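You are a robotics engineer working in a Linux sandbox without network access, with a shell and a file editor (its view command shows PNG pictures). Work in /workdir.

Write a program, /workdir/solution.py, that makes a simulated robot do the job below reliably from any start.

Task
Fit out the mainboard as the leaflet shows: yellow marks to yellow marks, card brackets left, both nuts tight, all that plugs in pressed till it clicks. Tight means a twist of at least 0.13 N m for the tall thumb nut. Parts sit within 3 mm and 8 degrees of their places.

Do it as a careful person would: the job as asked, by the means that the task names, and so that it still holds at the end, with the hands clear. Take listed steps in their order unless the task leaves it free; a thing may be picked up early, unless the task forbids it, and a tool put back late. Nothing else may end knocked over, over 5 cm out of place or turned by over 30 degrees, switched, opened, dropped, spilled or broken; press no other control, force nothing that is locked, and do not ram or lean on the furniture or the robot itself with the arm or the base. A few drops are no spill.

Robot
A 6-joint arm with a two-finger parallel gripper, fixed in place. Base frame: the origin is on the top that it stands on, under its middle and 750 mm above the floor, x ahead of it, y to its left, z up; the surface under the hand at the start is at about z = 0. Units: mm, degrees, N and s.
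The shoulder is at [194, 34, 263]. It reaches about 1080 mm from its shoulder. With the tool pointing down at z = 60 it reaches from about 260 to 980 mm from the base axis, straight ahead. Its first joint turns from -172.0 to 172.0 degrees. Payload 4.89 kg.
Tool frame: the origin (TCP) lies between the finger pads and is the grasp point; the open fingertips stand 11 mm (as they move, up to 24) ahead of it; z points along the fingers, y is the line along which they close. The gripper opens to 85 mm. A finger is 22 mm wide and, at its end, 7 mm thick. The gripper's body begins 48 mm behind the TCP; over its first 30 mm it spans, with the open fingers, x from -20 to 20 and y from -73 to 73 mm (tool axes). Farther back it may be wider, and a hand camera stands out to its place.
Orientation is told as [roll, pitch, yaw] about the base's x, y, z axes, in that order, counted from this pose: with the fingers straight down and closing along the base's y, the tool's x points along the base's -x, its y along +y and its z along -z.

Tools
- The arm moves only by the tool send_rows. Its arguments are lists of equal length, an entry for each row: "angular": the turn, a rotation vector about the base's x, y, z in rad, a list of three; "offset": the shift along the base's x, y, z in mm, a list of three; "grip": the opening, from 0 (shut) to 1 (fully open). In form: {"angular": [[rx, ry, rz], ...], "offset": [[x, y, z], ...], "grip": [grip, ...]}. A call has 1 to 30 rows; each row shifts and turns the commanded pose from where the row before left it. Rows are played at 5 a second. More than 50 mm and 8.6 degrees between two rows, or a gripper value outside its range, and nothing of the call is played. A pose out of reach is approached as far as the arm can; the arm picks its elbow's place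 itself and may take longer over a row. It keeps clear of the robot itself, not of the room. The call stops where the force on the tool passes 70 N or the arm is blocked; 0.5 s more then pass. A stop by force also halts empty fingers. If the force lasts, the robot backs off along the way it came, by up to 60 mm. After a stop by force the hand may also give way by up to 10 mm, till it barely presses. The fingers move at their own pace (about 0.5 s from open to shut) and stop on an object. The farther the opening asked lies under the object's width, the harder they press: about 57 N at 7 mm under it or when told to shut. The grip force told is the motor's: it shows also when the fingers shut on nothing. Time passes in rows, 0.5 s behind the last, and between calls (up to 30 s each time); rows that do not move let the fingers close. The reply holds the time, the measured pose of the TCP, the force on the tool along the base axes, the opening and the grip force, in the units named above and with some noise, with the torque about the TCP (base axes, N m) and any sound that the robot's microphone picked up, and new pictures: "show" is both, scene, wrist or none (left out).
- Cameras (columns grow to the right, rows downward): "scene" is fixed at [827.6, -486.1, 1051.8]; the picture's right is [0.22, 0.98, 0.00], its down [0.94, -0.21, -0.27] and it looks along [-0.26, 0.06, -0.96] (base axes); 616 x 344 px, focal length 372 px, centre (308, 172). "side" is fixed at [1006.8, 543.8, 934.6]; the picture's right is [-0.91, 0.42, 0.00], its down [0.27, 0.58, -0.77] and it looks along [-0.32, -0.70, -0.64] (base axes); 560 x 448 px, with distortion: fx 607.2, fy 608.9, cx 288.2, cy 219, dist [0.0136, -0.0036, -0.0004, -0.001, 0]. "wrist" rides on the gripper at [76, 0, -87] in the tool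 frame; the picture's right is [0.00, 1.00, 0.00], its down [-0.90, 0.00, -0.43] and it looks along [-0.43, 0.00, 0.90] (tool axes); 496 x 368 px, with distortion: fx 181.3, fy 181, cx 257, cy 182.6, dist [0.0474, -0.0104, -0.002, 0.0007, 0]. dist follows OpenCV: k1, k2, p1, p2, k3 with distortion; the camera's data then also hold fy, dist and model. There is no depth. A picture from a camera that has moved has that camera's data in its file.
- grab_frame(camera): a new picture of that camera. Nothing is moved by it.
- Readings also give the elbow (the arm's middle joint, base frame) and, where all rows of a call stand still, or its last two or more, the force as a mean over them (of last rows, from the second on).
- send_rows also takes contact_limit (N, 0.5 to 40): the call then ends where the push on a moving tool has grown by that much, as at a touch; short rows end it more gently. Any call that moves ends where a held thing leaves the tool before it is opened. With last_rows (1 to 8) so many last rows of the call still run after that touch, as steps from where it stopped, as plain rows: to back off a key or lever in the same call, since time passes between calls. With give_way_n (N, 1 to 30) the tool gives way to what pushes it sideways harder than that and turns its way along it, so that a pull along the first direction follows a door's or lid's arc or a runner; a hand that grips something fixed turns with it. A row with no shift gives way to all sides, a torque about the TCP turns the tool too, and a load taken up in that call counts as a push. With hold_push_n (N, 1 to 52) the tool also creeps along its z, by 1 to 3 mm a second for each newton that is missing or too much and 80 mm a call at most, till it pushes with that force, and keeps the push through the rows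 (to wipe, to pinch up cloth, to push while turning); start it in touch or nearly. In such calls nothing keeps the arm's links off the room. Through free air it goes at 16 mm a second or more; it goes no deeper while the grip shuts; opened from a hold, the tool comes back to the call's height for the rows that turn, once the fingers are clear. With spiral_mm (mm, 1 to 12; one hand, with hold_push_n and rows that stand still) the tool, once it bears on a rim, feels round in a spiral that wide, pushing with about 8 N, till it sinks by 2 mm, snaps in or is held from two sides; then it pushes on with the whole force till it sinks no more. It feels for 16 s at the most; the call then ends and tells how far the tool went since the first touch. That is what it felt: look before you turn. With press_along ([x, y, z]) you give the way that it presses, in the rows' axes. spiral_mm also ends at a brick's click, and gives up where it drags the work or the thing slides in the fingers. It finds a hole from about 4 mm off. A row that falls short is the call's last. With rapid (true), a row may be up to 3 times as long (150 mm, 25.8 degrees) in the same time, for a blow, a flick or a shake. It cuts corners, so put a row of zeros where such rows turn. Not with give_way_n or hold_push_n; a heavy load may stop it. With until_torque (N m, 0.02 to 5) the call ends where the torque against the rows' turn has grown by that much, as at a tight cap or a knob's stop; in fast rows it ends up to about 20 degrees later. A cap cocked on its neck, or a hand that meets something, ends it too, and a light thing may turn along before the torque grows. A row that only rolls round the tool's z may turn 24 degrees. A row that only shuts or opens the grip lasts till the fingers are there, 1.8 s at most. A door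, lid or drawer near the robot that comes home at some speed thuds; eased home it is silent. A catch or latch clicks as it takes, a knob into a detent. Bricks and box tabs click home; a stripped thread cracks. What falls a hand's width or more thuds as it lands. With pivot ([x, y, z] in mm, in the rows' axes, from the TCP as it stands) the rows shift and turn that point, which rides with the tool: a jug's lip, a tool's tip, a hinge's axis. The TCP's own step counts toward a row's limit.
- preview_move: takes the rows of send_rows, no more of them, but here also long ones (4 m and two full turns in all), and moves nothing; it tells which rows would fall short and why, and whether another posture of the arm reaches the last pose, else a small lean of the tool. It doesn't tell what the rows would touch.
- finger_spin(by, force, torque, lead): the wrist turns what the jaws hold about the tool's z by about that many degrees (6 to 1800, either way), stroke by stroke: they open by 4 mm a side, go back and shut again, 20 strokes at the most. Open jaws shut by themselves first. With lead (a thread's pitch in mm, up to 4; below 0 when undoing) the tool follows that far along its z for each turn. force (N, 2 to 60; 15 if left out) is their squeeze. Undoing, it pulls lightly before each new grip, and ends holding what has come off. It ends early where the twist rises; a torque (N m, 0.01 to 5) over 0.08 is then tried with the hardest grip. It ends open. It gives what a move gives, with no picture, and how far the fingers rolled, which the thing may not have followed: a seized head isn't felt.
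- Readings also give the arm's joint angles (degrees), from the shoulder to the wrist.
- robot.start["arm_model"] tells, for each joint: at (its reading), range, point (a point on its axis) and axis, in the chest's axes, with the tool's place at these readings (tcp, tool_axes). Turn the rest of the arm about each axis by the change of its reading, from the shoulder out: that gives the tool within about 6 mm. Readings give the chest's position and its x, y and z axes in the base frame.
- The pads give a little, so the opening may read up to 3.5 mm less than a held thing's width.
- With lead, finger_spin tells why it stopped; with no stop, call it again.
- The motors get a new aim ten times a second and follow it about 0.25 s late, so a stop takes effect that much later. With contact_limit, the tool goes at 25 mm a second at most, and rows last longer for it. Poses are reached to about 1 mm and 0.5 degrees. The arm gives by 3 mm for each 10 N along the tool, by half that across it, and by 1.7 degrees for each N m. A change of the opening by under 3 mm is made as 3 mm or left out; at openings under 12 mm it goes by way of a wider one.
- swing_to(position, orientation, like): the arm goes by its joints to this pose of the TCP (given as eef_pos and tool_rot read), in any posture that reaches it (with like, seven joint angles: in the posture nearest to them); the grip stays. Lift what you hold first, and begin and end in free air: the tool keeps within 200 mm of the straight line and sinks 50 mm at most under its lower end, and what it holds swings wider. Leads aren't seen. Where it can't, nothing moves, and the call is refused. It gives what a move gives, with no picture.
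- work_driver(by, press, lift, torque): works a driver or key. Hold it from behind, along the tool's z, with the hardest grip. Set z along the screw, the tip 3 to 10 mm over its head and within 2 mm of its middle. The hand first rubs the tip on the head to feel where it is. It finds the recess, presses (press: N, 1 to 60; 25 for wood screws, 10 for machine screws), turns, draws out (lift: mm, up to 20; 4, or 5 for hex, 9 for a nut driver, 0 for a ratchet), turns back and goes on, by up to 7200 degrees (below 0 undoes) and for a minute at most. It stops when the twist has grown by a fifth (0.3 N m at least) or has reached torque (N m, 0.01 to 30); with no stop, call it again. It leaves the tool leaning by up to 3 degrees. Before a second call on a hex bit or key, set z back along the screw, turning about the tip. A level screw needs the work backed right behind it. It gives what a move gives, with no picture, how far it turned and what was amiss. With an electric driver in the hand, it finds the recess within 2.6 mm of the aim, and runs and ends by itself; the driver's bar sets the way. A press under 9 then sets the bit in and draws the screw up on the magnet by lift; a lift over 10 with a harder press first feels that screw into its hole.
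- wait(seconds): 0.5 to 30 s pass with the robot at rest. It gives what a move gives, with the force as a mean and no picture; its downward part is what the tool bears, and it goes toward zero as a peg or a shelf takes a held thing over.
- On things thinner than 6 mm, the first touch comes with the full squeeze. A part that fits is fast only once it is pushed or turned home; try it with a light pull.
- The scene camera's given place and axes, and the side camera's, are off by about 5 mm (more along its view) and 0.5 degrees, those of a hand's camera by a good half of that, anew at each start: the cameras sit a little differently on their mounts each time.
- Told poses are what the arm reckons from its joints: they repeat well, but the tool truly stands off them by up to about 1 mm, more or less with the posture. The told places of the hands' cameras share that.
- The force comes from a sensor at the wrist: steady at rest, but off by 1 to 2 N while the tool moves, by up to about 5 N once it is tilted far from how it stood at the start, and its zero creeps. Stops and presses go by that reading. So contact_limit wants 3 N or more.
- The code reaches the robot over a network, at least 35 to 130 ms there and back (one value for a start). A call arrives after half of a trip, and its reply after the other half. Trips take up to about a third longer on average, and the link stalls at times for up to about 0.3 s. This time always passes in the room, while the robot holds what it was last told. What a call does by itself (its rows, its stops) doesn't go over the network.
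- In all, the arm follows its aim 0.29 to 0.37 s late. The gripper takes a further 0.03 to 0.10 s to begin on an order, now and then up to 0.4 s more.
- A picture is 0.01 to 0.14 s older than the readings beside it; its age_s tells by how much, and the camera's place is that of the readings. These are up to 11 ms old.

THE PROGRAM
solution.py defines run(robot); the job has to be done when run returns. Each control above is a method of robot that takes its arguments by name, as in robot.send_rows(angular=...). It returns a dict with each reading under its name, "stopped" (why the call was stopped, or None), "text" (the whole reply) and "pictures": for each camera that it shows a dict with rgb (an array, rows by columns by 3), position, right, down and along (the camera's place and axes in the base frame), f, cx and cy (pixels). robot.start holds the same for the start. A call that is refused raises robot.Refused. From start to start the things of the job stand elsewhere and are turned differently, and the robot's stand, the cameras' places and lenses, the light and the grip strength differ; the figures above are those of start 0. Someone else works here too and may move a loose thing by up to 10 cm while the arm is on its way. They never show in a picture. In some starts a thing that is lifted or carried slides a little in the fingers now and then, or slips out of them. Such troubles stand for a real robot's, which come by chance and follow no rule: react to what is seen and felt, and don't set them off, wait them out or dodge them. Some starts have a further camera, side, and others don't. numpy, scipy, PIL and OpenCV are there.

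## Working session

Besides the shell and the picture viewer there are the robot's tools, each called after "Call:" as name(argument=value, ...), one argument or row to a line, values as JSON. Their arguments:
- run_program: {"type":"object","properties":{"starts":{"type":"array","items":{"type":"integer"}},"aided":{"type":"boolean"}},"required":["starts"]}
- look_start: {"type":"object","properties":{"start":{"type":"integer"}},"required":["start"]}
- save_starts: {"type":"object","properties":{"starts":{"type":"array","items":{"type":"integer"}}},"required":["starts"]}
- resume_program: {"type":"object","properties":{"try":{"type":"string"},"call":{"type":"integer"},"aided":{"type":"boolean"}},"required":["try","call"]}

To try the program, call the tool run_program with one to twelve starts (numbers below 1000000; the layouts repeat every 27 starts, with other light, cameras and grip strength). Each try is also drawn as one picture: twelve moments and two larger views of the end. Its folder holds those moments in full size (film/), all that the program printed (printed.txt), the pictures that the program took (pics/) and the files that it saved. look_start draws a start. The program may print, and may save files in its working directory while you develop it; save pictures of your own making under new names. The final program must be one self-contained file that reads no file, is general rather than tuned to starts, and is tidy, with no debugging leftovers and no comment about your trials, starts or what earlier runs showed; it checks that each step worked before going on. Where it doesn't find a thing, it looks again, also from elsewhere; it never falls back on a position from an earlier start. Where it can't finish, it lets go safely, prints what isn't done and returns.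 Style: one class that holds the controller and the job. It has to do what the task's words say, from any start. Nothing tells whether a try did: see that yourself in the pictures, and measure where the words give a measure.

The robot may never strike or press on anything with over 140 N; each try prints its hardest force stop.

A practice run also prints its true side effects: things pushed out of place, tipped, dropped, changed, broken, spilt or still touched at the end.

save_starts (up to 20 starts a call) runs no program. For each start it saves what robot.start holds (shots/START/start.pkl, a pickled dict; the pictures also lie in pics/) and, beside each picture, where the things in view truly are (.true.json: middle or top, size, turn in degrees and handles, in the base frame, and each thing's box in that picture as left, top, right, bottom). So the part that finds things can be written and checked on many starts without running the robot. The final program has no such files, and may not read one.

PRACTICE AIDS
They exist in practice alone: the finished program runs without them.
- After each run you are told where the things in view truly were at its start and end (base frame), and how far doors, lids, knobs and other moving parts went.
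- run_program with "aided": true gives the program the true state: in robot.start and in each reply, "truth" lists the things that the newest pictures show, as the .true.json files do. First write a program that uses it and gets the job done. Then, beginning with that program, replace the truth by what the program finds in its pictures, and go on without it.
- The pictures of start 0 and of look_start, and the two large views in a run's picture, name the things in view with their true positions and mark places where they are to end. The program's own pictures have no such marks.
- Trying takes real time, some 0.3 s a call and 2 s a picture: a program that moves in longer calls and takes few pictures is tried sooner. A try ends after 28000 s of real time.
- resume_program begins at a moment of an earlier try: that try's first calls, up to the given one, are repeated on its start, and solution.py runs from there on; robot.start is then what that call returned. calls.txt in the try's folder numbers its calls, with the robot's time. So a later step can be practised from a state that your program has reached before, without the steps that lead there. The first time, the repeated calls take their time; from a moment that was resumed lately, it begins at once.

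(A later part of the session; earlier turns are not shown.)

```bash
cd /workdir; cat src/a_geometry.py src/b_models.py
```

```text
"""Fits out a mainboard as its leaflet shows.

Every part is a small model made of boxes and rods. The hand camera is calibrated on the board,
parts are found by fitting their edges to its pictures, and each one is looked at again in the
fingers before it is lowered into its seat by feel. Units are mm, degrees and N.
"""
from collections import namedtuple
from functools import lru_cache
from itertools import compress, count as counting
from types import SimpleNamespace as Record

import cv2
import numpy as np
from scipy import ndimage, optimize
from scipy.spatial import cKDTree
from scipy.spatial.transform import Rotation

# ---------------------------------------------------------------- poses (4 x 4 matrices)

UP = np.array([0.0, 0.0, 1.0])


def shift(x=0.0, y=0.0, z=0.0):
    pose = np.eye(4)
    pose[:3, 3] = x, y, z
    return pose


def turn(axis, degrees):
    pose = np.eye(4)
    pose[:3, :3] = Rotation.from_euler(axis, degrees, degrees=True).as_matrix()
    return pose


def place(x, y, z, yaw=0.0):
    return shift(x, y, z) @ turn("z", yaw)


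def inverse(pose):
    return np.linalg.inv(pose)


def carry(pose, points):
    return np.asarray(points, float) @ pose[:3, :3].T + pose[:3, 3]


def centre(thing):
    return carry(thing.pose, thing.model.middle)


def nudged(pose, step, about=None):
    """The pose shifted by step[:3] and turned by step[3:] (degrees) about a point."""
    about = pose[:3, 3] if about is None else about
    rotation = Rotation.from_rotvec(step[3:6], degrees=True).as_matrix()
    moved = np.eye(4)
    moved[:3, :3] = rotation @ pose[:3, :3]
    moved[:3, 3] = rotation @ (pose[:3, 3] - about) + about + step[:3]
    return moved


def difference(start, end):
    """The step that nudges one pose into another."""
    rotation = Rotation.from_matrix(end[:3, :3] @ start[:3, :3].T)
    return np.r_[end[:3, 3] - start[:3, 3], rotation.as_rotvec(degrees=True)]


def length(vectors):
    return np.linalg.norm(vectors, axis=-1)


def unit(vectors):
    return vectors / np.maximum(length(vectors), 1e-9)[..., None]


def heading(vector):
    return float(np.degrees(np.arctan2(vector[1], vector[0])))


def wrap(degrees, period=360.0):
    return (degrees + period / 2) % period - period / 2


def lean(pose):
    """How far a pose's z axis stands off the vertical."""
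    return float(np.degrees(np.arccos(np.clip(pose[2, 2], -1, 1))))


# ---------------------------------------------------------------- shapes

Solid = namedtuple("Solid", "round middle half bore tint edges")


def box(width, depth, low, high, x=0.0, y=0.0, bore=None, tint=None, edges="all"):
    """A block, or with a bore (width, depth) a rim. edges: which of them show in pictures."""
    return Solid(False, np.array([x, y, (low + high) / 2]),
                 np.array([width, depth, high - low]) / 2,
                 None if bore is None else np.array(bore) / 2, tint, edges)


def rod(diameter, low, high, x=0.0, y=0.0, bore=None, tint=None, edges="all"):
    """An upright cylinder, or with a bore a tube."""
    bore = None if bore is None else (bore, bore)
    return box(diameter, diameter, low, high, x, y, bore, tint, edges)._replace(round=True)


def distance(solids, points):
    """Signed distance from points to the nearest of the solids."""
    least = np.full(points.shape[:-1], np.inf)
    for solid in solids:
        local = np.abs(points - solid.middle)
        if solid.round:
            radius = np.hypot(local[..., 0], local[..., 1])
            out = np.stack([radius - solid.half[0], local[..., 2] - solid.half[2]], -1)
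        else:
            out = local - solid.half
        gap = length(np.maximum(out, 0)) + np.minimum(out.max(-1), 0)
        if solid.bore is not None:
            inside = solid.bore[0] - radius if solid.round else (solid.bore - local[..., :2]).min(-1)
            gap = np.maximum(gap, inside)
        least = np.minimum(least, gap)
    return least


def parting(first, second, pose):
    """The gap between two models, the second at a pose in the first one's axes."""
    return min(distance(first.solids, carry(pose, second.skin)).min(),
               distance(second.solids, carry(inverse(pose), first.skin)).min())


def crossing(is_round, half, starts, rays):
    """Where rays enter and leave a box or an upright cylinder that lies about the origin."""
    rays = np.where(np.abs(rays) < 1e-9, 1e-9, rays)
    first, second = (-half - starts) / rays, (half - starts) / rays
    enter, leave = np.minimum(first, second).max(-1), np.maximum(first, second).min(-1)
    if is_round:
        a = (rays[:, :2] ** 2).sum(-1)
        b = (rays[:, :2] * starts[:, :2]).sum(-1)
        c = (starts[:, :2] ** 2).sum(-1) - half[0] ** 2
        root = np.sqrt(np.maximum(b * b - a * c, 0))
        enter, leave = np.maximum(enter, (-b - root) / a), np.minimum(leave, (-b + root) / a)
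    return enter, leave


def hidden(solids, points, eye):
    """Which points the solids hide from the eye."""
    covered = np.zeros(len(points), bool)
    rays = eye - points
    ends = np.vstack([points, eye])
    middles, halves = np.array([(solid.middle, solid.half) for solid in solids]).swapaxes(0, 1)
    between = ((middles + halves > ends.min(0)) & (middles - halves < ends.max(0))).all(1)
    for solid in compress(solids, between):
        starts = points - solid.middle
        enter, leave = crossing(solid.round, np.maximum(solid.half - 0.06, 0.01), starts, rays)
        enter, leave = np.maximum(enter, 0), np.minimum(leave, 1)
        hit = leave > enter
        if solid.bore is not None and hit.any():
            free_from, free_to = crossing(solid.round, np.r_[solid.bore + 0.06, 1e4], starts, rays)
            hit &= (free_from > enter) | (free_to < leave)
        covered |= hit
    return covered


def skin(solid, spacing):
    """Points all over a solid's faces."""
    axes = [np.linspace(-1, 1, max(int(2 * half / spacing + 1.5), 2)) for half in solid.half]
    grid = np.stack(np.meshgrid(*axes), -1).reshape(-1, 3)
    grid = grid[np.abs(grid).max(1) > 0.999]
    if solid.round:
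        grid[:, :2] = unit(grid[:, :2]) * np.abs(grid[:, :2]).max(1, keepdims=True)
    points = grid * solid.half + solid.middle
    return points[distance([solid], points) < 0.05]


def stroke(start, end):
    """Points along a straight edge, as rows of point, direction and the length each stands for."""
    start, end = np.asarray(start, float), np.asarray(end, float)
    size = length(end - start)
    if size < 2.4:
        return np.zeros((0, 7))
    count = int(np.clip(size / 1.3, 2, 22))
    margin = min(0.8 / size, 0.2)
    along = margin + (1 - 2 * margin) * (np.arange(count) + 0.5) / count
    rest = np.r_[(end - start) / size, min(size / count, 2.5)]
    return np.c_[start + np.outer(along, end - start), np.tile(rest, (count, 1))]


def outline(is_round, middle, half, z):
    if is_round:
        count = int(np.clip(half[0] * 4.8, 12, 48))
        angle = np.arange(count) * 2 * np.pi / count
        cos, sin, zero = np.cos(angle), np.sin(angle), np.zeros(count)
        share = min(2 * np.pi * half[0] / count, 2.5)
        return np.c_[middle[0] + half[0] * cos, middle[1] + half[0] * sin, zero + z,
                     -sin, cos, zero, zero + share]
    return polygon([(middle[0] + i * half[0], middle[1] + j * half[1])
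                    for i, j in ((1, 1), (-1, 1), (-1, -1), (1, -1))], z)


def polygon(corners, z):
    return np.vstack([stroke((*a, z), (*b, z)) for a, b in zip(corners, corners[1:] + corners[:1])])


def shape(solids, marks=()):
    """A model: its solids, its fixed edges, its corners and its middle."""
    edges, corners = list(marks), []
    for solid in solids:
        low, high = solid.middle[2] - solid.half[2], solid.middle[2] + solid.half[2]
        if solid.round:
            foot = outline(True, solid.middle, solid.half, 0)[:, :2]
        else:
            foot = solid.middle[:2] + solid.half[:2] * np.array([(1, 1), (-1, 1), (-1, -1), (1, -1)])
        corners += [(*point, z) for point in foot for z in (low, high)]
        for z in {"all": (high, low), "top": (high,), "none": ()}[solid.edges]:
            edges += [outline(solid.round, solid.middle, half, z)
                      for half in (solid.half, solid.bore) if half is not None]
        if solid.edges == "all" and not solid.round:
            edges += [stroke((*point, low), (*point, high)) for point in foot]
    corners = np.array(corners)
    middle = (corners.min(0) + corners.max(0)) / 2
    radius = length(corners - middle).max()
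    return Record(solids=solids, edges=np.vstack(edges + [np.zeros((0, 7))]), corners=corners,
                  middle=middle, half=corners.max(0) - middle, radius=radius,
                  skin=np.vstack([skin(solid, 2 + radius / 10) for solid in solids]))


def edges_from(model, eye):
    """The model's edges, with the flanks of its rods as they show from the eye."""
    edges = [model.edges]
    for solid in model.solids:
        toward = (eye - solid.middle)[:2]
        if solid.round and solid.edges == "all" and length(toward) > solid.half[0] + 1:
            spread = np.arccos(solid.half[0] / length(toward))
            for angle in np.arctan2(toward[1], toward[0]) + np.array([spread, -spread]):
                foot = solid.middle + solid.half[0] * np.array([np.cos(angle), np.sin(angle), 0])
                edges.append(stroke(foot - solid.half * UP, foot + solid.half * UP))
    return np.vstack(edges)


# ---------------------------------------------------------------- pictures


def make_view(picture, gain=1.0):
    pose = shift(*picture["position"])
    axes = np.transpose([picture["right"], picture["down"], picture["along"]])
    pose[:3, :3] = Rotation.from_matrix(axes).as_matrix()
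    return Record(pose=pose, focal=np.array([picture["f"], picture.get("fy", picture["f"])]),
                  centre=np.array([picture["cx"], picture["cy"]]) - 0.5,
                  distortion=np.array(picture.get("dist", np.zeros(5)), float),
                  image=(picture["rgb"] * gain).astype(np.float32), blockers=[], cache={})


def project(view, points):
    """Pixel (column, row) of each point; far outside the picture if it can't be seen."""
    local = (np.asarray(points, float) - view.pose[:3, 3]) @ view.pose[:3, :3]
    depth = np.maximum(local[..., 2], 1e-3)
    x, y = np.clip(local[..., 0] / depth, -2, 2), np.clip(local[..., 1] / depth, -2, 2)
    k1, k2, p1, p2, k3 = view.distortion
    r2 = x * x + y * y
    gain = 1 + r2 * (k1 + r2 * (k2 + r2 * k3))
    flat = np.stack([x * gain + 2 * p1 * x * y + p2 * (r2 + 2 * x * x),
                     y * gain + p1 * (r2 + 2 * y * y) + 2 * p2 * x * y], -1)
    return np.where((r2 < 4)[..., None], flat * view.focal + view.centre, -1e4)


def sight(view, pixels):
    """The direction in which each pixel looks."""
    matrix = np.diag([*view.focal, 1.0])
    matrix[:2, 2] = view.centre
    flat = cv2.undistortPoints(np.asarray(pixels, float).reshape(-1, 1, 2), matrix, view.distortion)
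    return unit(np.c_[flat[:, 0], np.ones(len(flat))] @ view.pose[:3, :3].T)


def on_level(view, pixels, z):
    rays = sight(view, pixels)
    return view.pose[:3, 3] + rays * (z - view.pose[2, 3]) / rays[:, 2:]


def sample(image, pixels, smoothly=cv2.INTER_LINEAR):
    """The image's values at any array of pixels."""
    flat = pixels.reshape(-1, 2).astype(np.float32)
    padded = np.zeros((max(1, -(-len(flat) // 1024)) * 1024, 2), np.float32)
    padded[:len(flat)] = flat
    values = cv2.remap(image, padded.reshape(-1, 1024, 2), None, smoothly,
                       borderMode=cv2.BORDER_REPLICATE)
    values = values.reshape((-1,) + image.shape[2:])[:len(flat)]
    return values.reshape(pixels.shape[:-1] + image.shape[2:])


def framed(view, pixels, margin=3):
    rows, columns = view.image.shape[:2]
    return ((pixels > margin) & (pixels < (columns - 1 - margin, rows - 1 - margin))).all(-1)


def in_sight(view, points, others=()):
    """Which points lie in the picture with neither the hand nor other things before them."""
    seen = framed(view, project(view, points))
    eye = view.pose[:3, 3]
    for thing in [*view.blockers, *others]:
        if seen.any():
            back = inverse(thing.pose)
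            seen[seen] = ~hidden(thing.model.solids, carry(back, points[seen]), carry(back, eye))
    return seen


def in_the_way(views, things, point, radius):
    """The things that may stand between a view and what lies within a radius of a point."""
    if not things:
        return []
    lines = np.vstack([np.linspace(point, view.pose[:3, 3], 20) for view in views])
    return [thing for thing in things if
            (np.abs(carry(inverse(thing.pose), lines) - thing.model.middle)
             < thing.model.half + radius + 8).all(1).any()]


def visible_edges(view, model, pose, others=()):
    eye = carry(inverse(pose), view.pose[:3, 3])
    edges = edges_from(model, eye)
    edges = edges[~hidden(model.solids, edges[:, :3], eye)]
    return edges[in_sight(view, carry(pose, edges[:, :3]), others)]


def drawn(view, edges, pose):
    """Edge points in the room and in the picture, their normals there and their share of it."""
    points = carry(pose, edges[:, :3])
    pixels = project(view, points)
    along = (project(view, points + 0.1 * edges[:, 3:6] @ pose[:3, :3].T) - pixels) / 0.1
    normals = unit(along)[:, ::-1] * (1, -1)
    shares = np.minimum(length(along) * edges[:, 6], 3.0)
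    cells = np.unique(np.floor(pixels / 2) @ (1, 4096), return_inverse=True)[1]
    return points, pixels, normals, shares / np.maximum(np.bincount(cells, shares) / 3, 1)[cells]


def pixel_rates(view, points):
    """How each point's pixel moves with a shift of the point: points x 2 x 3."""
    pixels = project(view, points)
    return np.stack([project(view, points + 0.1 * axis) - pixels for axis in np.eye(3)], -1) / 0.1


def steps_across(view, pixels, normals, reach):
    """The colour steps met on a short line across each edge point: their offsets and strengths."""
    offsets = np.arange(-reach - 1.5, reach + 1.6, 0.5)
    line = pixels[:, None] + offsets[:, None] * normals[:, None]
    along = (normals[:, ::-1] * (1, -1))[:, None]
    colours = sum(sample(view.image, line + k * along, cv2.INTER_CUBIC) for k in (-0.8, 0, 0.8)) / 3
    slope = length(colours[:, 2:] - colours[:, :-2])
    before, here, after = slope[:, :-2], slope[:, 1:-1], slope[:, 2:]
    peak = (here >= before) & (here > after)
    fine = 0.25 * (after - before) / np.maximum(2 * here - before - after, 1e-6)
    strongest = ndimage.maximum_filter1d(here, 11, axis=1)
    strength = here ** 2 / (here ** 2 + 7.0 ** 2 + (0.3 * strongest) ** 2)
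    return offsets[2:-2] + np.where(peak, fine, 0), np.where(peak, strength, 0)


def fit_edges(views, model, pose, doubt, reach=(4.0, 2.0), others=(), prior=None):
    """Moves a pose till the model's edges lie on the pictures' edges.

    doubt: how far the pose may be off the prior, as three shifts and three turns along the
    room's axes, or as a matrix whose columns are such steps. The score tells which part of
    the edges was found.
    """
    doubt = np.asarray(doubt, float)
    doubt = np.diag(doubt) if doubt.ndim == 1 else doubt
    centring = shift(*model.middle)
    others = in_the_way(views, others, carry(pose, model.middle), model.radius)
    pose = pose @ centring
    prior = pose if prior is None else prior @ centring
    for span in reach:
        rates, offsets, strengths, shares = [], [], [], []
        for view in views:
            placed = pose @ inverse(centring)
            points, pixels, normals, share = drawn(
                view, visible_edges(view, model, placed, others), placed)
            push = np.einsum("ni,nij->nj", normals, pixel_rates(view, points))
            rates.append(np.c_[push, np.radians(np.cross(points - pose[:3, 3], push))])
            offset, strength = steps_across(view, pixels, normals, span + 1)
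            offsets.append(offset), strengths.append(strength), shares.append(share)
        rates, offsets, strengths, shares = map(np.concatenate, (rates, offsets, strengths, shares))
        if len(shares) < 8:
            return Record(pose=pose @ inverse(centring), score=0.0, seen=0.0, spread=doubt)
        back = difference(pose, prior)
        step = back - doubt @ np.linalg.lstsq(doubt, back, rcond=1e-6)[0]
        basis = rates @ doubt
        for width in np.geomspace(span * 0.6, max(span * 0.2, 0.45), 7):
            moved = (rates @ step)[:, None]
            votes = strengths * np.exp(-0.5 * ((offsets - moved) / width) ** 2)
            total = votes.sum(1)
            aims = (votes * offsets).sum(1) / np.maximum(total, 1e-9)
            weights = shares * total / (total + 0.25) / (12 * width ** 2)
            normal = basis.T @ (basis * weights[:, None]) + np.eye(doubt.shape[1])
            step = back + doubt @ np.linalg.solve(normal, basis.T @ (weights * (aims - rates @ back)))
        pose = nudged(pose, step)
    misses = offsets - (rates @ step)[:, None]
    found = (strengths * np.exp(-0.5 * (misses / 0.7) ** 2)).max(1)
    return Record(pose=pose @ inverse(centring), score=float(found @ shares / shares.sum()),
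                  seen=float(shares.sum()), spread=doubt @ np.linalg.cholesky(inverse(normal)))


# ---------------------------------------------------------------- the things
# The mat's origin lies on its top, under the middle of the board's usual place, and its axes are
# the leaflet's: x to the right, y up the page. The board has the same axes, with its origin on
# its green card. A part's origin is the middle of its underside; it is mounted without a turn.

MAT_THICKNESS = 6.0
CARD_LEVEL = 16.7
HOLDER_LEVEL = 8.0
PAIR = (1, -1)

MAT = shape([box(920, 400, -MAT_THICKNESS, 0, y=-40, tint="mat", edges="top")])
LEAFLET_SPACE = shape([box(580, 120, 0, 305, y=60)])
LEAFLET_FOOT = shift(0, 185, -MAT_THICKNESS) @ turn("x", -24)

SOCKET_Y = 56.0
STUD_YS = (4.0, 108.0)
STICK_XS = (-58.0, 58.0, -84.0, 84.0)
BOARD = shape(
    [box(269.5, 269.5, -CARD_LEVEL, -7.7, edges="top"),
     box(243.8, 243.8, -1.6, 0, tint="green", edges="top"),
     box(43.5, 43.5, 0, 2.2, y=SOCKET_Y),
     box(34.2, 34.2, 2.2, 2.9, y=SOCKET_Y, tint="yellow", edges="top"),
     box(36.2, 36.2, 0, 4, 62, -58, bore=(32.6, 32.6)),
     rod(24.8, 0, 4.3, 32, -104, bore=20.9),
     rod(21, 0, 2, 32, -104, edges="none"),
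     box(18.2, 10.9, 0, 10.5, 106, -58),
     box(14.3, 11.3, 0, 6.4, 72, -104),
     box(19.3, 11.3, 0, 6.4, 104, -104),
     box(17.4, 99.4, 0, 21.3, -112.8, 50, tint="white"),
     box(9.8, 54.8, 0, 13, 111.9, 57.4, tint="white")]
    + [box(size - 0.1, 7.8, 0, 7.2, size / 2 - 88.1, y, tint="white")
       for size, y in ((95.5, -42), (45.5, -81), (31.5, -109))]
    + [box(7.7, 139.2, 0, 6, x, 48) for x in STICK_XS]
    + [box(7.5, 3.7, 0, 8.7, x, 119.5, tint="yellow") for x in STICK_XS]
    + [box(*size, 0, 5.1, i * x, SOCKET_Y + j * y, edges="none") for i in PAIR for j in PAIR
       for *size, x, y in ((9.6, 2.6, 16.8, 20.3), (2.6, 9.6, 20.3, 16.8))]
    + [rod(4.9, 0, 26, y=y) for y in STUD_YS]
    + [rod(5.4, 0, 7.1, 40 * side, y, edges="top") for side in PAIR for y in (98, 106, 114)],
    [polygon([(-36.8, 14.2), (-23, 14.2), (-36.8, 28)], 0.1), outline(False, (62, -58), (9, 9), 0.1)]
    + [outline(True, (116 * i, 116 * j), (2.95,), 1.3) for i in PAIR for j in PAIR])


def holder(x, y, width, depth, *fittings):
    slab = box(width, depth, 0, HOLDER_LEVEL, x, y, tint="pink")
    return shape([slab] + [fitting._replace(tint="pink") for fitting in fittings])


HOLDERS = [
    holder(-300, 50, 180, 180, box(116, 30, 8, 15.7, -297.2, 105), box(66, 30, 8, 15.7, -322.2, 50),
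           box(52, 30, 8, 15.7, -329.2, -5)),
    holder(-270, -115, 170, 80, box(23, 72, 8, 18, -270, -115), box(24, 24, 8, 18, -329, -115),
           rod(12, 8, 18, -208, -115)),
    holder(300, 45, 160, 160, *(box(18, 148, 8, 15.5, 243 + 38 * k, 45) for k in range(4))),
    holder(270, -90, 130, 40, *(box(size, 16.5, 8, 15, x, -90)
                                for size, x in ((20, 225), (25, 270), (24, 315)))),
    holder(220, -180, 160, 40, *(rod(3.5, 8, 16, 160 + 40 * k, -180) for k in range(4)))]
SLABS = shape([model.solids[0] for model in HOLDERS])
BENCH = shape([box(980, 430, -10, -MAT_THICKNESS, y=-25, tint="wood"), BOARD.solids[1]._replace(
    middle=UP)] + MAT.solids + SLABS.solids)


def blade_marks():
    corners = np.array([(10.5, 3.4, 0), (25.2, 5.8, 0), (25.2, -5.8, 0), (10.5, -3.4, 0)])
    return [polygon([tuple(p[:2]) for p in carry(turn("z", k * 360 / 7), corners)], 19)
            for k in range(7)]


def kind(name, model, ways, pinches, reach, seats, mouth, inside, homes=(), **traits):
    """What there is to know of a part.

    ways: in how many turns it fits (0: in any). pinches: where the fingers may take it, as the axis
    that they close along (None: any level one), the width there and the middle. reach: how high
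    above its underside the fingertips stay. seats: its places on the board. mouth: how far above
    such a place it would stand on the rim. inside: under what height it has gone in. homes: where
    on the mat it is kept.

    Traits. clicks: it has to be pressed home. flips: either side may be up. bladed: it stands in
    its holder only. proud: how far above its seat it may be let go. gap: the room that the fingers
    need beside it. play: how far off its turn may be judged.
    """
    traits = dict(clicks=True, flips=False, bladed=False, proud=0.0, gap=0.8, play=0.0) | traits
    return Record(name=name, model=model, ways=ways, pinches=pinches, reach=reach, mouth=mouth,
                  inside=inside, seats=[shift(*seat) for seat in seats],
                  homes=[place(*home) for home in homes], **traits)


def card(name, blade, right, thickness, tint, slot_y, home_y):
    left, middle = -33.05 - blade / 2, 3.85 - thickness / 2
    model = shape([box(blade, 1.6, 0, 8, tint="yellow"),
                   box(right - left, thickness, 8, 63.1, (left + right) / 2, middle, tint=tint),
                   box(right - left - 1.4, 1.6, 63.1, 66.4, (left + right - 1.4) / 2),
                   box(1, 18, 8, 75.9, left - 0.7, -4)])
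    pinches = [("y", thickness, x, middle, 50) for x in (0, right / 2)]
    pinches += [("z", 66.4, x, 0, 33.2) for x in (0, blade / 2 - 12, 12 - blade / 2)]
    pinches += [("z", 58.4, x, 0, 37.2) for x in (blade / 2 + 14, -blade / 2 - 14)]
    return kind(name, model, 1, pinches, reach=40, seats=[(blade / 2 - 84.9, slot_y, 1)], mouth=6.3,
                inside=4, homes=[(blade / 2 - 341.7, home_y, 8, 0)], bladed=True)


PROCESSOR = kind(
    "processor",
    shape([box(37.5, 37.5, 0, 1.6), box(35.3, 35.3, 1.6, 4.2, tint="metal"),
           box(6, 6, 4.2, 4.25, -13.6, -13.6, tint="yellow", edges="none")],
          [stroke((-17.4, -2.6, 4.3), (-2.6, -17.4, 4.3))]),
    ways=1, pinches=[("x", 37.5, 0, 0, 1), ("y", 37.5, 0, 0, 1)], reach=-1.5,
    seats=[(0, SOCKET_Y, 2.9)], mouth=2.2, inside=1.5, homes=[(-329, -115, 18, 90)],
    clicks=False, proud=1.3, gap=-0.1)
SPACER = kind(
    "spacer", shape([rod(14, 0, 13, bore=5.7, tint="white")]),
    ways=0, pinches=[(None, 14, 0, 0, 6.5)], reach=3,
    seats=[(0, y, 0) for y in STUD_YS], mouth=26.5, inside=1.5,
    homes=[(x, -180, 8, 0) for x in (160, 200)], clicks=False, flips=True)
FRAME = kind(
    "socket frame", shape([box(56.4, 56.4, 0, 6.5, bore=(44.4, 44.4), tint="red")]),
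    ways=4, pinches=[("x", 56.4, 0, 0, 3), ("y", 56.4, 0, 0, 3)], reach=1.5,
    seats=[(0, SOCKET_Y, 0)], mouth=7.1, inside=1.4, homes=[(-270, -115, 18, 0)],
    clicks=False, flips=True)
SINK = kind(
    "heat sink",
    shape([box(56, 56, 9.6, 32, tint="metal"), box(20, 124, 6, 8.8, tint="metal"),
           box(34, 34, 0, 6, edges="none")],
          [outline(True, (0, 52 * side), (3.5,), 8.9) for side in PAIR]),
    ways=2, pinches=[("x", 56, 0, 0, 21)], reach=15,
    seats=[(0, SOCKET_Y, 7.1)], mouth=13.5, inside=1.5, homes=[(-90, -185, 0, 90)], clicks=False)
NUT = kind(
    "thumb nut", shape([rod(13, 0, 25.4, tint="metal"), rod(21.8, 25.4, 41, tint="metal")]),
    ways=0, pinches=[(None, 21.8, 0, 0, 33)], reach=26,
    seats=[(0, y, 16) for y in STUD_YS], mouth=10.5, inside=8,
    homes=[(x, -180, 8, 0) for x in (240, 280)], clicks=False)
FAN = kind(
    "fan",
    shape([box(60, 60, 5.8, 20, tint="dark"), rod(21, 20, 20.05, tint="white", edges="none")]
          + [box(2, 44, 0, 5.8, 29.2 * side) for side in PAIR],
          [outline(True, (0, 0), (27.8,), 20.1)] + blade_marks()),
    ways=2, pinches=[("x", 60, 0, 0, 13), ("y", 60, 0, 0, 13)], reach=7,
    seats=[(0, SOCKET_Y, 33.3)], mouth=5.8, inside=3.8, homes=[(50, -185, 0, 0)])
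STICK = kind(
    "memory stick",
    shape([box(1.4, 133, 0, 7, edges="none"), box(6.8, 113, 7, 35.5, y=-10, tint="blue"),
           box(6.8, 20, 7, 35.5, y=56.5, tint="yellow")]),
    ways=1, pinches=[("x", 6.8, 0, y, 22) for y in (0, 35, -35)]
    + [("z", 35.5, 0, y, 17.75) for y in (0, 25, -25, 50, -50)], reach=20,
    seats=[(x, 48, 1) for x in STICK_XS], mouth=6, inside=4.5,
    homes=[(243 + 38 * k, 45, 8, 0) for k in range(4)], bladed=True)
CELL = kind(
    "coin cell", shape([rod(20, 0, 3.2, tint="metal")]),
    ways=0, pinches=[(None, 20, 0, 0, 1.6)], reach=1.0,
    seats=[(32, -104, 2)], mouth=2.3, inside=3, homes=[(-208, -115, 18, 0)], proud=1.9, gap=0.3)
COOLER = kind(
    "chipset cooler",
    shape([box(30, 30, 0, 16, tint="copper")],
          [outline(False, (6.49 * i, 6.49 * j), (2.08, 2.08), 16.1)
           for i in range(-2, 3) for j in range(-2, 3)]),
    ways=4, pinches=[("x", 30, 0, 0, 8), ("y", 30, 0, 0, 8)], reach=6,
    seats=[(62, -58, 0)], mouth=4, inside=2.8)
BOOT_STICK = kind(
    "boot stick", shape([box(12, 4.5, 0, 12), box(18, 9, 12, 44, tint="orange")]),
    ways=2, pinches=[("y", 9, 0, 0, 30), ("x", 18, 0, 0, 30)], reach=24,
    seats=[(106, -58, 1)], mouth=8.5, inside=6, homes=[(315, -90, 8, 0)], bladed=True)
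SWITCH = kind(
    "power switch",
    shape([box(13, 4.8, 0, 7, tint="dark"), box(16, 14, 7, 20, tint="green"), rod(9, 20, 21.6)]),
    ways=2, pinches=[("y", 14, 0, 0, 13.5), ("x", 16, 0, 0, 13.5)], reach=9,
    seats=[(104, -104, 0.5)], mouth=5.5, inside=3.6, homes=[(270, -90, 8, 0)])
BEEPER = kind(
    "beeper", shape([box(8, 4.8, 0, 7.3, tint="dark"), rod(15, 7.3, 20.7, tint="dark")]),
    ways=2, pinches=[(None, 15, 0, 0, 14)], reach=9,
    seats=[(72, -104, 0.5)], mouth=5.5, inside=3.6, homes=[(225, -90, 8, 0)], play=9.0)
GRAPHICS_CARD = card("graphics card", 89, 71.95, 14.7, "dark", -42, 105)
SOUND_CARD = card("sound card", 39, 71.95, 8.7, "red", -81, 50)
NETWORK_CARD = card("network card", 25, 38.95, 8.7, "teal", -109, -5)
LEAFLET_ORDER = [PROCESSOR, SPACER, FRAME, SINK, NUT, FAN, STICK, CELL, COOLER, BOOT_STICK, SWITCH,
                 BEEPER, GRAPHICS_CARD, SOUND_CARD, NETWORK_CARD]


# ---------------------------------------------------------------- the robot

FULL_OPENING = 85.0
CAMERA_SPOT = np.array([76.0, 0.0, -86.0])
UPPER_ARM, FOREARM, ARM_OFFSET, WRIST_LINK, HAND_LENGTH = 425.0, 392.0, 134.0, 100.0, 242.0


def aimed(yaw, tilt=0.0):
    """The tool pointing down, its camera looking toward yaw, the fingers swung that way by tilt."""
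    return turn("z", yaw) @ turn("y", 180 - tilt)


def fingertip(opening):
    """How far the fingertips stand ahead of the TCP."""
    return np.sqrt(57.0 ** 2 - (opening / 2 - 6.5) ** 2) - 32.8


@lru_cache
def hand(opening):
    """The gripper's shape in the tool's axes, with points on its skin."""
    tip, half = fingertip(opening), opening / 2
    solids = [box(39, 2 * max(half + 30, 62), -100, tip - 54), rod(76, -200, -100),
              box(24, 36, -125, -82, -44)]
    for side in PAIR:
        solids += [box(22, 7, tip - 38, tip, y=side * (half + 3.5)),
                   box(15, 6, tip - 40, tip - 7, y=side * (half + 10)),
                   box(30, 30, tip - 54, tip - 38, y=side * (half + 15))]
    model = shape(solids)
    camera = box(34, 50, -122, -80, 83)
    model.skin = np.vstack([skin(solid, 3.5) for solid in solids[3::3]]
                           + [skin(solid, 7) for solid in solids[4::3]]
                           + [skin(solid, 16) for solid in solids[:3] + solids[5::3] + [camera]])
    return model


def posture(base, tool):
    """The first and last joints' angles, points along the arm, and what it has to spare."""
    forward = tool[:3, 2]
    wrist = tool[:3, 3] - HAND_LENGTH * forward - base
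    swing = heading(wrist) - np.degrees(np.arcsin(min(ARM_OFFSET / length(wrist[:2]), 1)))
    outward, sideways = turn("z", swing)[:3, :2].T
    link = unit(np.cross(forward, sideways))
    inner = wrist - WRIST_LINK * link
    end = inner - ARM_OFFSET * sideways
    span = length(end)
    bend = np.clip((UPPER_ARM ** 2 + span ** 2 - FOREARM ** 2) / (2 * UPPER_ARM * span), -1, 1)
    rise = np.arctan2(end[2], end @ outward) + np.arccos(bend)
    elbow = UPPER_ARM * (np.cos(rise) * outward + np.sin(rise) * UP)
    joints = [wrist + 70 * forward, wrist - 20 * forward, wrist, inner, end - 20 * sideways, end, elbow]
    spine = np.vstack([np.linspace(a, b, int(length(b - a) / 40) + 2)
                       for a, b in zip(joints, joints[1:])])
    roll = np.degrees(np.arctan2(link @ tool[:3, 1], -link @ tool[:3, 0]))
    spare = min(UPPER_ARM + FOREARM - span, span - 240, 175 - abs(roll), length(wrist[:2]) - 210)
    return Record(swing=swing, roll=roll, spine=spine + base, spare=spare)
```

```bash
cd /workdir; cat src/c_finding.py src/d_grips.py
```

```text
# ---------------------------------------------------------------- finding things

# Each tint's hue and how far it may stray (degrees), and its ranges of saturation and brightness.
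TINTS = {
    "mat": (203, 14, (0.15, 0.48), (0.33, 2)),
    "wood": (34, 10, (0.20, 0.56), (0.40, 2)),
    "pink": (352, 24, (0.08, 0.42), (0.36, 2)),
    "blue": (220, 16, (0.42, 2), (0.20, 2)),
    "yellow": (50, 13, (0.20, 2), (0.50, 2)),
    "green": (138, 30, (0.16, 2), (0.15, 2)),
    "red": (3, 12, (0.42, 2), (0.25, 2)),
    "orange": (26, 14, (0.44, 2), (0.35, 2)),
    "copper": (36, 24, (0.15, 2), (0.08, 2)),
    "teal": (178, 16, (0.22, 2), (0.15, 2)),
    "white": (0, 360, (-1, 0.14), (0.52, 2)),
    "dark": (0, 360, (-1, 0.45), (-1, 0.46)),
}
COLOURS = {"mat": (143, 183, 205), "pink": (243, 206, 210), "green": (125, 175, 145),
           "wood": (207, 172, 120), "white": (225, 225, 220), "yellow": (240, 215, 120), None: (140, 142, 142)}
DIRECTIONS = 8
MAP_PITCH = 2.5
TALL = 24.0
SURE = 0.45
LOOSE = [2, 2, 2, 12, 12, 12]


def within(values, low, high, softness):
    return np.clip(np.minimum(values - low, high - values) / softness + 0.5, 0, 1)


def tint_map(view, tint):
    """How well each pixel has a tint. What is none of the backgrounds counts as metal."""
    if tint not in view.cache:
        if tint == "metal":
            found = 1 - np.max([tint_map(view, name) for name in ("mat", "wood", "pink", "green")], 0)
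        else:
            smooth = cv2.GaussianBlur(view.image, (0, 0), 0.6) / 255
            hue, saturation, brightness = cv2.split(cv2.cvtColor(smooth, cv2.COLOR_RGB2HSV))
            middle, stray, saturations, brightnesses = TINTS[tint]
            found = (within(wrap(hue - middle), -stray, stray, 8)
                     * within(saturation, *saturations, 0.07)
                     * within(brightness, *brightnesses, 0.14))
        view.cache[tint] = found.astype(np.float32)
    return view.cache[tint]


def edge_maps(view):
    """For each direction, how much more than is usual nearby an edge faces that way at a pixel."""
    if "edges" not in view.cache:
        smooth = cv2.GaussianBlur(view.image, (0, 0), 0.7)
        dx, dy = (cv2.Sobel(smooth, cv2.CV_32F, k, 1 - k) / 8 for k in (1, 0))
        xx, xy, yy = (dx * dx).sum(-1), (dx * dy).sum(-1), (dy * dy).sum(-1)
        power = xx + yy + 1e-6
        crest = power / (power + 30) * power / ndimage.maximum_filter(power, 3)
        maps = []
        for angle in np.arange(DIRECTIONS) * np.pi / DIRECTIONS:
            cos, sin = float(np.cos(angle)), float(np.sin(angle))
            facing = crest * ((xx * cos * cos + 2 * xy * cos * sin + yy * sin * sin) / power) ** 3
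            maps.append(cv2.GaussianBlur(facing, (0, 0), 0.6) - 0.6 * cv2.blur(facing, (13, 13)))
        view.cache["edges"] = np.vstack(maps)
    return view.cache["edges"]


def match(view, model, middle, reach, pitch):
    """The likeliest flat pose of a large model within reach of a point, by its colours alone."""
    def chroma(image):
        return np.float32(image / (image.sum(-1, keepdims=True) + 30))

    def square(half):
        steps = np.arange(-int(half / pitch), int(half / pitch) + 1) * pitch
        return np.stack(np.meshgrid(steps, steps, [0.0]), -1)[:, :, 0]

    grid = square(model.radius) + model.middle
    drawing, covered = np.zeros(grid.shape), np.zeros(grid.shape[:2], bool)
    for solid in sorted(model.solids, key=lambda solid: solid.middle[2] + solid.half[2]):
        grid[..., 2] = solid.middle[2]
        inside = distance([solid], grid) < 0
        drawing[inside], covered[inside] = COLOURS[solid.tint], True
    drawing = (chroma(drawing) - chroma(drawing)[covered].mean(0)) * covered[..., None]
    pixels = project(view, ground := square(reach + model.radius) + middle)
    picture = chroma(sample(cv2.GaussianBlur(view.image, (0, 0), 1), pixels))
    picture[~framed(view, pixels)] = np.median(chroma(view.image), (0, 1))
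    best, half = Record(score=-1.0), len(grid) // 2
    for yaw in np.arange(0, 360, 3.0):
        spin = cv2.getRotationMatrix2D((half, half), -yaw, 1)
        turned, mask = (cv2.warpAffine(np.float32(layer), spin, grid.shape[:2])
                        for layer in (drawing, covered))
        scores = cv2.matchTemplate(picture - picture.mean((0, 1)), turned, cv2.TM_CCOEFF_NORMED,
                                   mask=np.uint8(mask > 0.5))
        scores[~(np.abs(scores) < 1)] = 0
        row, column = np.unravel_index(scores.argmax(), scores.shape)
        if scores[row, column] > best.score:
            pose = place(*ground[row + half, column + half], yaw) @ shift(*-model.middle[:2])
            best = Record(pose=pose, score=float(scores[row, column]))
    return best


def calibrate(views, board):
    """The board's pose and the hand camera's offset from its told place, from views all round.

    The board is taken to lie level, at the height given.
    """
    def moved(values):
        return nudged(board, np.r_[values[:2], 0, 0, 0, values[2]]), nudged(np.eye(4), values[3:])

    def misses(values):
        pose, mount = moved(values)
        return np.concatenate(
            [np.linalg.solve(fit.spread, difference(
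                fit.pose @ centring, view.pose @ inverse(view.told @ mount) @ pose @ centring))
             for view, fit in zip(views, fits)] + [values[3:] / (4, 4, 4, 0.3, 0.3, 0.3)])

    centring, values = shift(*BOARD.middle), np.zeros(9)
    for reach in ((10, 7, 5, 3), (5, 3), (3, 2), (1.5,)):
        pose, mount = moved(values)
        for view in views:
            view.pose = view.told @ mount
        fits = [fit_edges([view], BOARD, pose, [5, 5, 3, 1, 1, 2], reach) for view in views]
        values = optimize.least_squares(misses, values).x
    pose, mount = moved(values)
    for view in views:
        view.pose = view.told @ mount
    return Record(pose=pose, mount=mount, score=min(fit.score for fit in fits))


def paint(view, model, pose, others=()):
    """Points spread over the model as it shows, each one's solid, and -1 for those just around."""
    corners = project(view, carry(pose, model.corners))
    size = view.image.shape[1::-1]
    low, high = np.clip(corners.min(0), 0, size), np.clip(corners.max(0), 0, size)
    if corners.min() < -5000:
        low, high = np.zeros(2), np.array(size)
    pitch = max(np.sqrt(np.prod(high - low + 2) / (8 * model.radius + 60)), 1.0)
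    margin = 3 * pitch
    grid = np.stack(np.meshgrid(*(np.arange(a - margin, b + margin, pitch)
                                  for a, b in zip(low, high))), -1)
    back = inverse(pose)
    eye, rays = carry(back, view.pose[:3, 3]), sight(view, grid) @ pose[:3, :3]
    depth, owner = np.full(len(rays), np.inf), np.full(len(rays), -2)
    for number, solid in enumerate(model.solids):
        starts = np.broadcast_to(eye - solid.middle, rays.shape)
        enter, leave = crossing(solid.round, solid.half, starts, rays)
        if solid.bore is not None:
            free_from, free_to = crossing(solid.round, np.r_[solid.bore, 1e4], starts, rays)
            enter = np.where((free_from < enter) & (enter < free_to), free_to, enter)
        hit = (enter < leave) & (enter < depth)
        depth[hit], owner[hit] = enter[hit], number
    inside = (owner >= 0).reshape(grid.shape[:2])
    gap = ndimage.distance_transform_edt(~inside).ravel()
    around = (gap * pitch > 1.2) & (gap < 2.9)
    depth[around], owner[around] = length(eye - model.middle), -1
    points = carry(pose, eye + rays[owner > -2] * depth[owner > -2, None])
    seen = in_sight(view, points, others)
    return points[seen], owner[owner > -2][seen]


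def lattice(across, step, heights=(0,)):
    """Level shifts of up to a distance, at some heights."""
    steps = np.arange(-int(across / step), int(across / step) + 1) * step
    grid = np.stack(np.meshgrid(steps, steps, heights), -1).reshape(-1, 3)
    return grid[length(grid[:, :2]) <= across + 1e-6]


def likeness(views, model, pose, shifts=np.zeros((1, 3)), others=()):
    """How well the pictures' edges and their colours bear out the model, for each shift of it."""
    def shifted(view, points):
        moves = pixel_rates(view, points).reshape(-1, 3) @ shifts.T
        pixels = project(view, points)[:, None] + moves.reshape(-1, 2, len(shifts)).swapaxes(1, 2)
        return np.clip(pixels, 0, np.subtract(view.image.shape[1::-1], 1))

    edge_sum, edge_share = np.zeros(len(shifts)), 10.0
    tints = {solid.tint for solid in model.solids} - {None}
    inside, around = {tint: [] for tint in tints}, {tint: [] for tint in tints}
    for view in views:
        edges = visible_edges(view, model, pose, others)
        if len(edges) < 4:
            continue
        points, _, normals, shares = drawn(view, edges[::len(edges) // 400 + 1], pose)
        layers = np.round(np.arctan2(normals[:, 1], normals[:, 0]) / np.pi * DIRECTIONS) % DIRECTIONS
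        pixels = shifted(view, points)
        pixels[..., 1] += layers[:, None] * len(view.image)
        edge_sum += shares @ sample(edge_maps(view), pixels)
        edge_share += shares.sum()
        points, owners = paint(view, model, pose, others)
        pixels = shifted(view, points)
        for tint in tints:
            numbers = [n for n, solid in enumerate(model.solids) if solid.tint == tint]
            inside[tint].append(sample(tint_map(view, tint), pixels[np.isin(owners, numbers)]))
            around[tint].append(sample(tint_map(view, tint), pixels[owners == -1]))
    colour_sum, colour_share = np.zeros(len(shifts)), 2.0
    for tint in tints:
        if inside[tint]:
            on, off = np.vstack(inside[tint]), np.vstack(around[tint])
            share = np.sqrt(len(on))
            colour_sum += share * (on.sum(0) / max(len(on), 1) - 0.7 * off.sum(0) / max(len(off), 1))
            colour_share += share
    return edge_sum / edge_share, colour_sum / colour_share


def search(views, model, poses, shifts, doubt, others=(), keep=4):
    """The best fit among the poses, each tried with all the shifts and the best few refined."""
    others = in_the_way(views, others, carry(poses[0], model.middle), model.radius)
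    found = []
    for pose in poses:
        edges, colours = likeness(views, model, pose, shifts, others)
        scores = edges + colours / 2
        found.append((scores.max(), shift(*shifts[scores.argmax()]) @ pose))
    fits = []
    for _, pose in sorted(found, key=lambda entry: -entry[0])[:keep]:
        fit = fit_edges(views, model, pose, doubt, (3, 2, 1.5), others)
        fit.edges, fit.colours = np.ravel(likeness(views, model, fit.pose, others=others))
        fit.merit = min((fit.score + fit.edges + fit.colours / 2) / 2, 0.15 + 1.2 * fit.colours)
        fit.rank = fit.merit + 0.08 * np.log(fit.seen + 1)
        fits.append(fit)
    return max(fits, key=lambda fit: fit.rank)


def resting_poses(kind, spot):
    """Turns in which a part may have come to rest, each with its lowest point level with a spot."""
    model = kind.model
    period = 360 / kind.ways if kind.ways else 1
    step = np.clip(320 / model.radius, 5, 22.5)
    turns = [turn("z", yaw) @ turn("y", pitch) for pitch in (0, 180)[:2 - kind.flips]
             for yaw in np.arange(0, period, step)]
    if model.half[2] > 0.6 * model.half[:2].min():
        rolls = [roll for roll in np.arange(0, period, 90)
                 if model.half[int(roll % 180 / 90)] < 2 * model.half[:2].min()]
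        turns += [turn("z", yaw) @ turn("y", pitch) @ turn("z", roll)
                  for yaw in np.arange(0, 180 if kind.flips else 360, step)
                  for pitch in (90, 68, 112) for roll in rolls]
    turns = [rotation @ shift(*-model.middle) for rotation in turns]
    return [shift(*spot - UP * carry(pose, model.corners)[:, 2].min()) @ pose for pose in turns]


def upright(kind, pose):
    """Of the poses that look alike for a part that has no right way up, the one with z upward."""
    if kind.flips and pose[2, 2] < 0:
        return pose @ shift(z=2 * kind.model.middle[2]) @ turn("x", 180)
    return pose


def keep_roll(part, pose, always=False):
    """A new pose for a round part, without the turn about its own axis that a fit may add."""
    if part.kind.ways and not always:
        return pose
    return pose @ turn("z", -heading((inverse(part.pose) @ pose)[:3, 0]))


def is_at(kind, pose, goal, way, angle):
    """Whether a part is within a distance and an angle of a pose, or of one that looks alike."""
    miss = inverse(goal) @ upright(kind, pose)
    twist = wrap(heading(miss[:3, 0]), 360 / kind.ways) if kind.ways and not kind.play else 0
    return (length(carry(miss, kind.model.middle) - kind.model.middle) < way
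            and max(lean(miss), abs(twist)) < angle)


def nearest(views, point, count):
    """Those of the views that show a point best."""
    showing = [view for view in views if in_sight(view, point[None])[0]]
    ranked = sorted(showing, key=lambda view: length(view.pose[:3, 3] - point))
    return [view for view in ranked[:count] if unit(view.pose[:3, 3] - point)[2] > 0.6]


def oddness(colours, surface):
    """How little each colour looks like those on a surface near it, shadows allowed for."""
    total = colours.sum(-1, keepdims=True) + 30
    looks = np.float32(np.concatenate([colours / total / 0.035, np.log(total) / 0.6], -1))
    usual = overall = np.median(looks[surface], 0)
    for _ in range(2):
        plain = np.float32(surface & (length(looks - usual) < 1.2))
        usual = ((cv2.GaussianBlur(looks * plain[..., None], (0, 0), 8) + 0.02 * overall)
                 / (cv2.GaussianBlur(plain, (0, 0), 8)[..., None] + 0.02))
    return np.clip(2 * length(looks - usual) - 1, 0, 1)


def odd_map(views, mat, board, others):
    """A grid over table, mat, holders and board, and how far the views show unknown things there.

    The views are laid over each other at two heights: for flat things and for tall ones.
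    """
    steps = np.arange(-560, 560, MAP_PITCH), np.arange(-252, 180, MAP_PITCH)
    grid = np.stack(np.meshgrid(*steps, [HOLDER_LEVEL + 0.1]), -1)[:, :, 0]
    on_holder = distance(SLABS.solids, grid) < 0.5
    on_board = np.abs(carry(inverse(board) @ mat, grid)[..., :2]).max(-1) < BOARD.solids[1].half[0]
    grid[on_board, 2] = CARD_LEVEL + 3
    points = carry(mat, grid)
    tallies = np.zeros((2, *on_board.shape, 2), np.float32)
    for view in views:
        eye = carry(inverse(mat), view.pose[:3, 3])
        rays = unit(grid - eye)
        ground = grid - rays * grid[..., 2:] / rays[..., 2:]
        beyond = (np.abs(ground - MAT.middle) - MAT.half)[..., :2]
        seen = (rays[..., 2] < -0.76) & ((beyond[..., 1] < -1) | (ground[..., 1] > 0))
        seen[seen] = in_sight(view, points[seen], others)
        if not seen.any():
            continue
        window = ndimage.find_objects(seen.astype(int))[0]
        seen, off_mat = seen[window], beyond[window].max(-1) > 0
        colours, odd = sample(view.image, project(view, points[window])), np.ones(seen.shape)
        bare = ~on_holder[window] & ~on_board[window]
        for surface in (on_holder[window], on_board[window], bare & off_mat, bare & ~off_mat):
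            if (surface & seen).sum() > 60:
                near = ndimage.binary_dilation(surface, iterations=2)
                odd[near] = np.minimum(odd, oddness(colours, surface & seen))[near]
            else:
                seen &= ~surface
        weight = ndimage.binary_erosion(seen) * rays[window][..., 2] ** 8
        tally = np.zeros_like(tallies[0])
        tally[window] = np.stack([weight * ndimage.grey_opening(odd * seen, 3), weight], -1)
        under = tuple((eye - grid[0, 0])[:2] / MAP_PITCH)
        raising = cv2.getRotationMatrix2D(under, 0, 1 - TALL / (eye[2] - HOLDER_LEVEL))
        tallies += tally, cv2.warpAffine(tally, raising, on_board.shape[::-1])
    points[..., 2] = np.where(on_board, board[2, 3], mat[2, 3])
    odd = (tallies[..., 0] / (tallies[..., 1] + 0.03)).max(0)
    return Record(points=points, odd=odd * np.where(on_holder, 0.7, 1), on_board=odd * on_board)


def odd_spots(found, bare_board, size):
    """The places on such a map that may hold a thing of a size, the likeliest first."""
    odd = np.maximum(found.odd - 1.3 * ndimage.maximum_filter(bare_board, 3), 0)
    strength = ndimage.gaussian_filter(odd, max(0.3 * size, 3.5) / MAP_PITCH)
    peaks = (strength == ndimage.maximum_filter(strength, 7)) & (strength > 0.12)
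    return found.points[peaks][np.argsort(-strength[peaks])]


# ---------------------------------------------------------------- grips

FINGER_GAP = 4.0
HOVER = 35.0
STEEPEST = 56.0
TOPPLE = 15.0


def finger_corners(width):
    return np.array([(11 * side, 0, fingertip(width)) for side in PAIR])


def pad_area(model, grip, width):
    """How much of the less covered pad lies on the part, with the tool at a pose in its axes."""
    x, z = np.meshgrid(np.arange(-10.75, 11, 0.5), fingertip(width) - np.arange(0.25, 24, 0.5))
    pads = [np.stack([x, np.full(x.shape, side * (width / 2 - 0.6)), z], -1) for side in PAIR]
    return min((distance(model.solids, carry(grip, pad)) < 0).sum() for pad in pads) / 4


def spins(kind):
    """The turns about its own axis in which a part fits."""
    return [turn("z", yaw) for yaw in np.arange(0, 360, 360 / (kind.ways or 12))]


def pinch_frames(kind, up):
    """Frames on a part whose y axis the fingers may close along, each with the width there."""
    for axis, width, *middle in kind.pinches:
        base = {"x": turn("z", 90), "y": np.eye(4), "z": turn("x", 90), None: turn("z", heading(up))}
        for yaw in range(0, 360, 180 if axis else 15):
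            frame = shift(*middle) @ base[axis] @ turn("z", yaw)
            if abs(frame[:3, 1] @ up) < (0.75 if axis else 0.3):
                yield frame, width


def sides_to_lay(kind, frame, up):
    """The part's axes that may point up once it has been turned over about a closing line.

    A thin part can't stand on its edge: it is left leaning, to fall the right way up.
    """
    sides = [side * frame[:3, axis] for side in PAIR for axis in (0, 2)]
    sides = [side for side in sides if abs(side[2]) < 0.5 and side @ up < 0.8]
    if kind.model.half[2] < 2.5:
        return [unit(side + np.tan(np.radians(TOPPLE)) * UP) for side in sides]
    return sides


def pinches(kind, up, purpose):
    """Tool poses, in a part's axes, that suit both how it lies and how it is to be put down.

    Each comes with the part's axis that will then point up. The fingers lean about their closing
    line, and their corners keep off the ground at both ends of the move.
    """
    corners = kind.model.corners
    most = STEEPEST if purpose != "mount" else 1 if kind is NUT else 28
    for frame, width in pinch_frames(kind, up):
        aside = length((frame[:3, 3] - kind.model.middle)[:2]) if kind.bladed else 0
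        for top in {"lay": sides_to_lay(kind, frame, up), "turn": [up]}.get(purpose, [UP]):
            floor = (corners @ top).min() + (-3 if purpose == "lay" or kind.flips else 1)
            if purpose == "mount" or (purpose == "stand" and kind.bladed):
                floor = kind.reach
            for tilt in range(-180, 180, 5 if purpose == "mount" else 3):
                pose = frame @ aimed(0, tilt) @ shift(z=12 - fingertip(width))
                first, last = np.degrees(np.arccos(np.clip(-pose[:3, 2] @ np.c_[up, top], -1, 1)))
                if first > STEEPEST or last > most:
                    continue
                for axis, level in ((top, floor), (up, (corners @ up).min() + min(1, kind.reach))):
                    low = (carry(pose, finger_corners(width)) @ axis).min()
                    pose = backed_off(pose, axis, max(level - low, 0))
                cost = (first / 40) ** 2 + (last / 40) ** 2 + last / 6 * (purpose == "mount")
                yield Record(pose=pose, width=width, top=top, merit=-cost - aside / 20)


def backed_off(tool, axis, height):
    """A tool pose raised along an axis, with no shift along its closing line."""
    way = unit(axis - (axis @ tool[:3, 1]) * tool[:3, 1])
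    return shift(*way * height / (way @ axis)) @ tool
```

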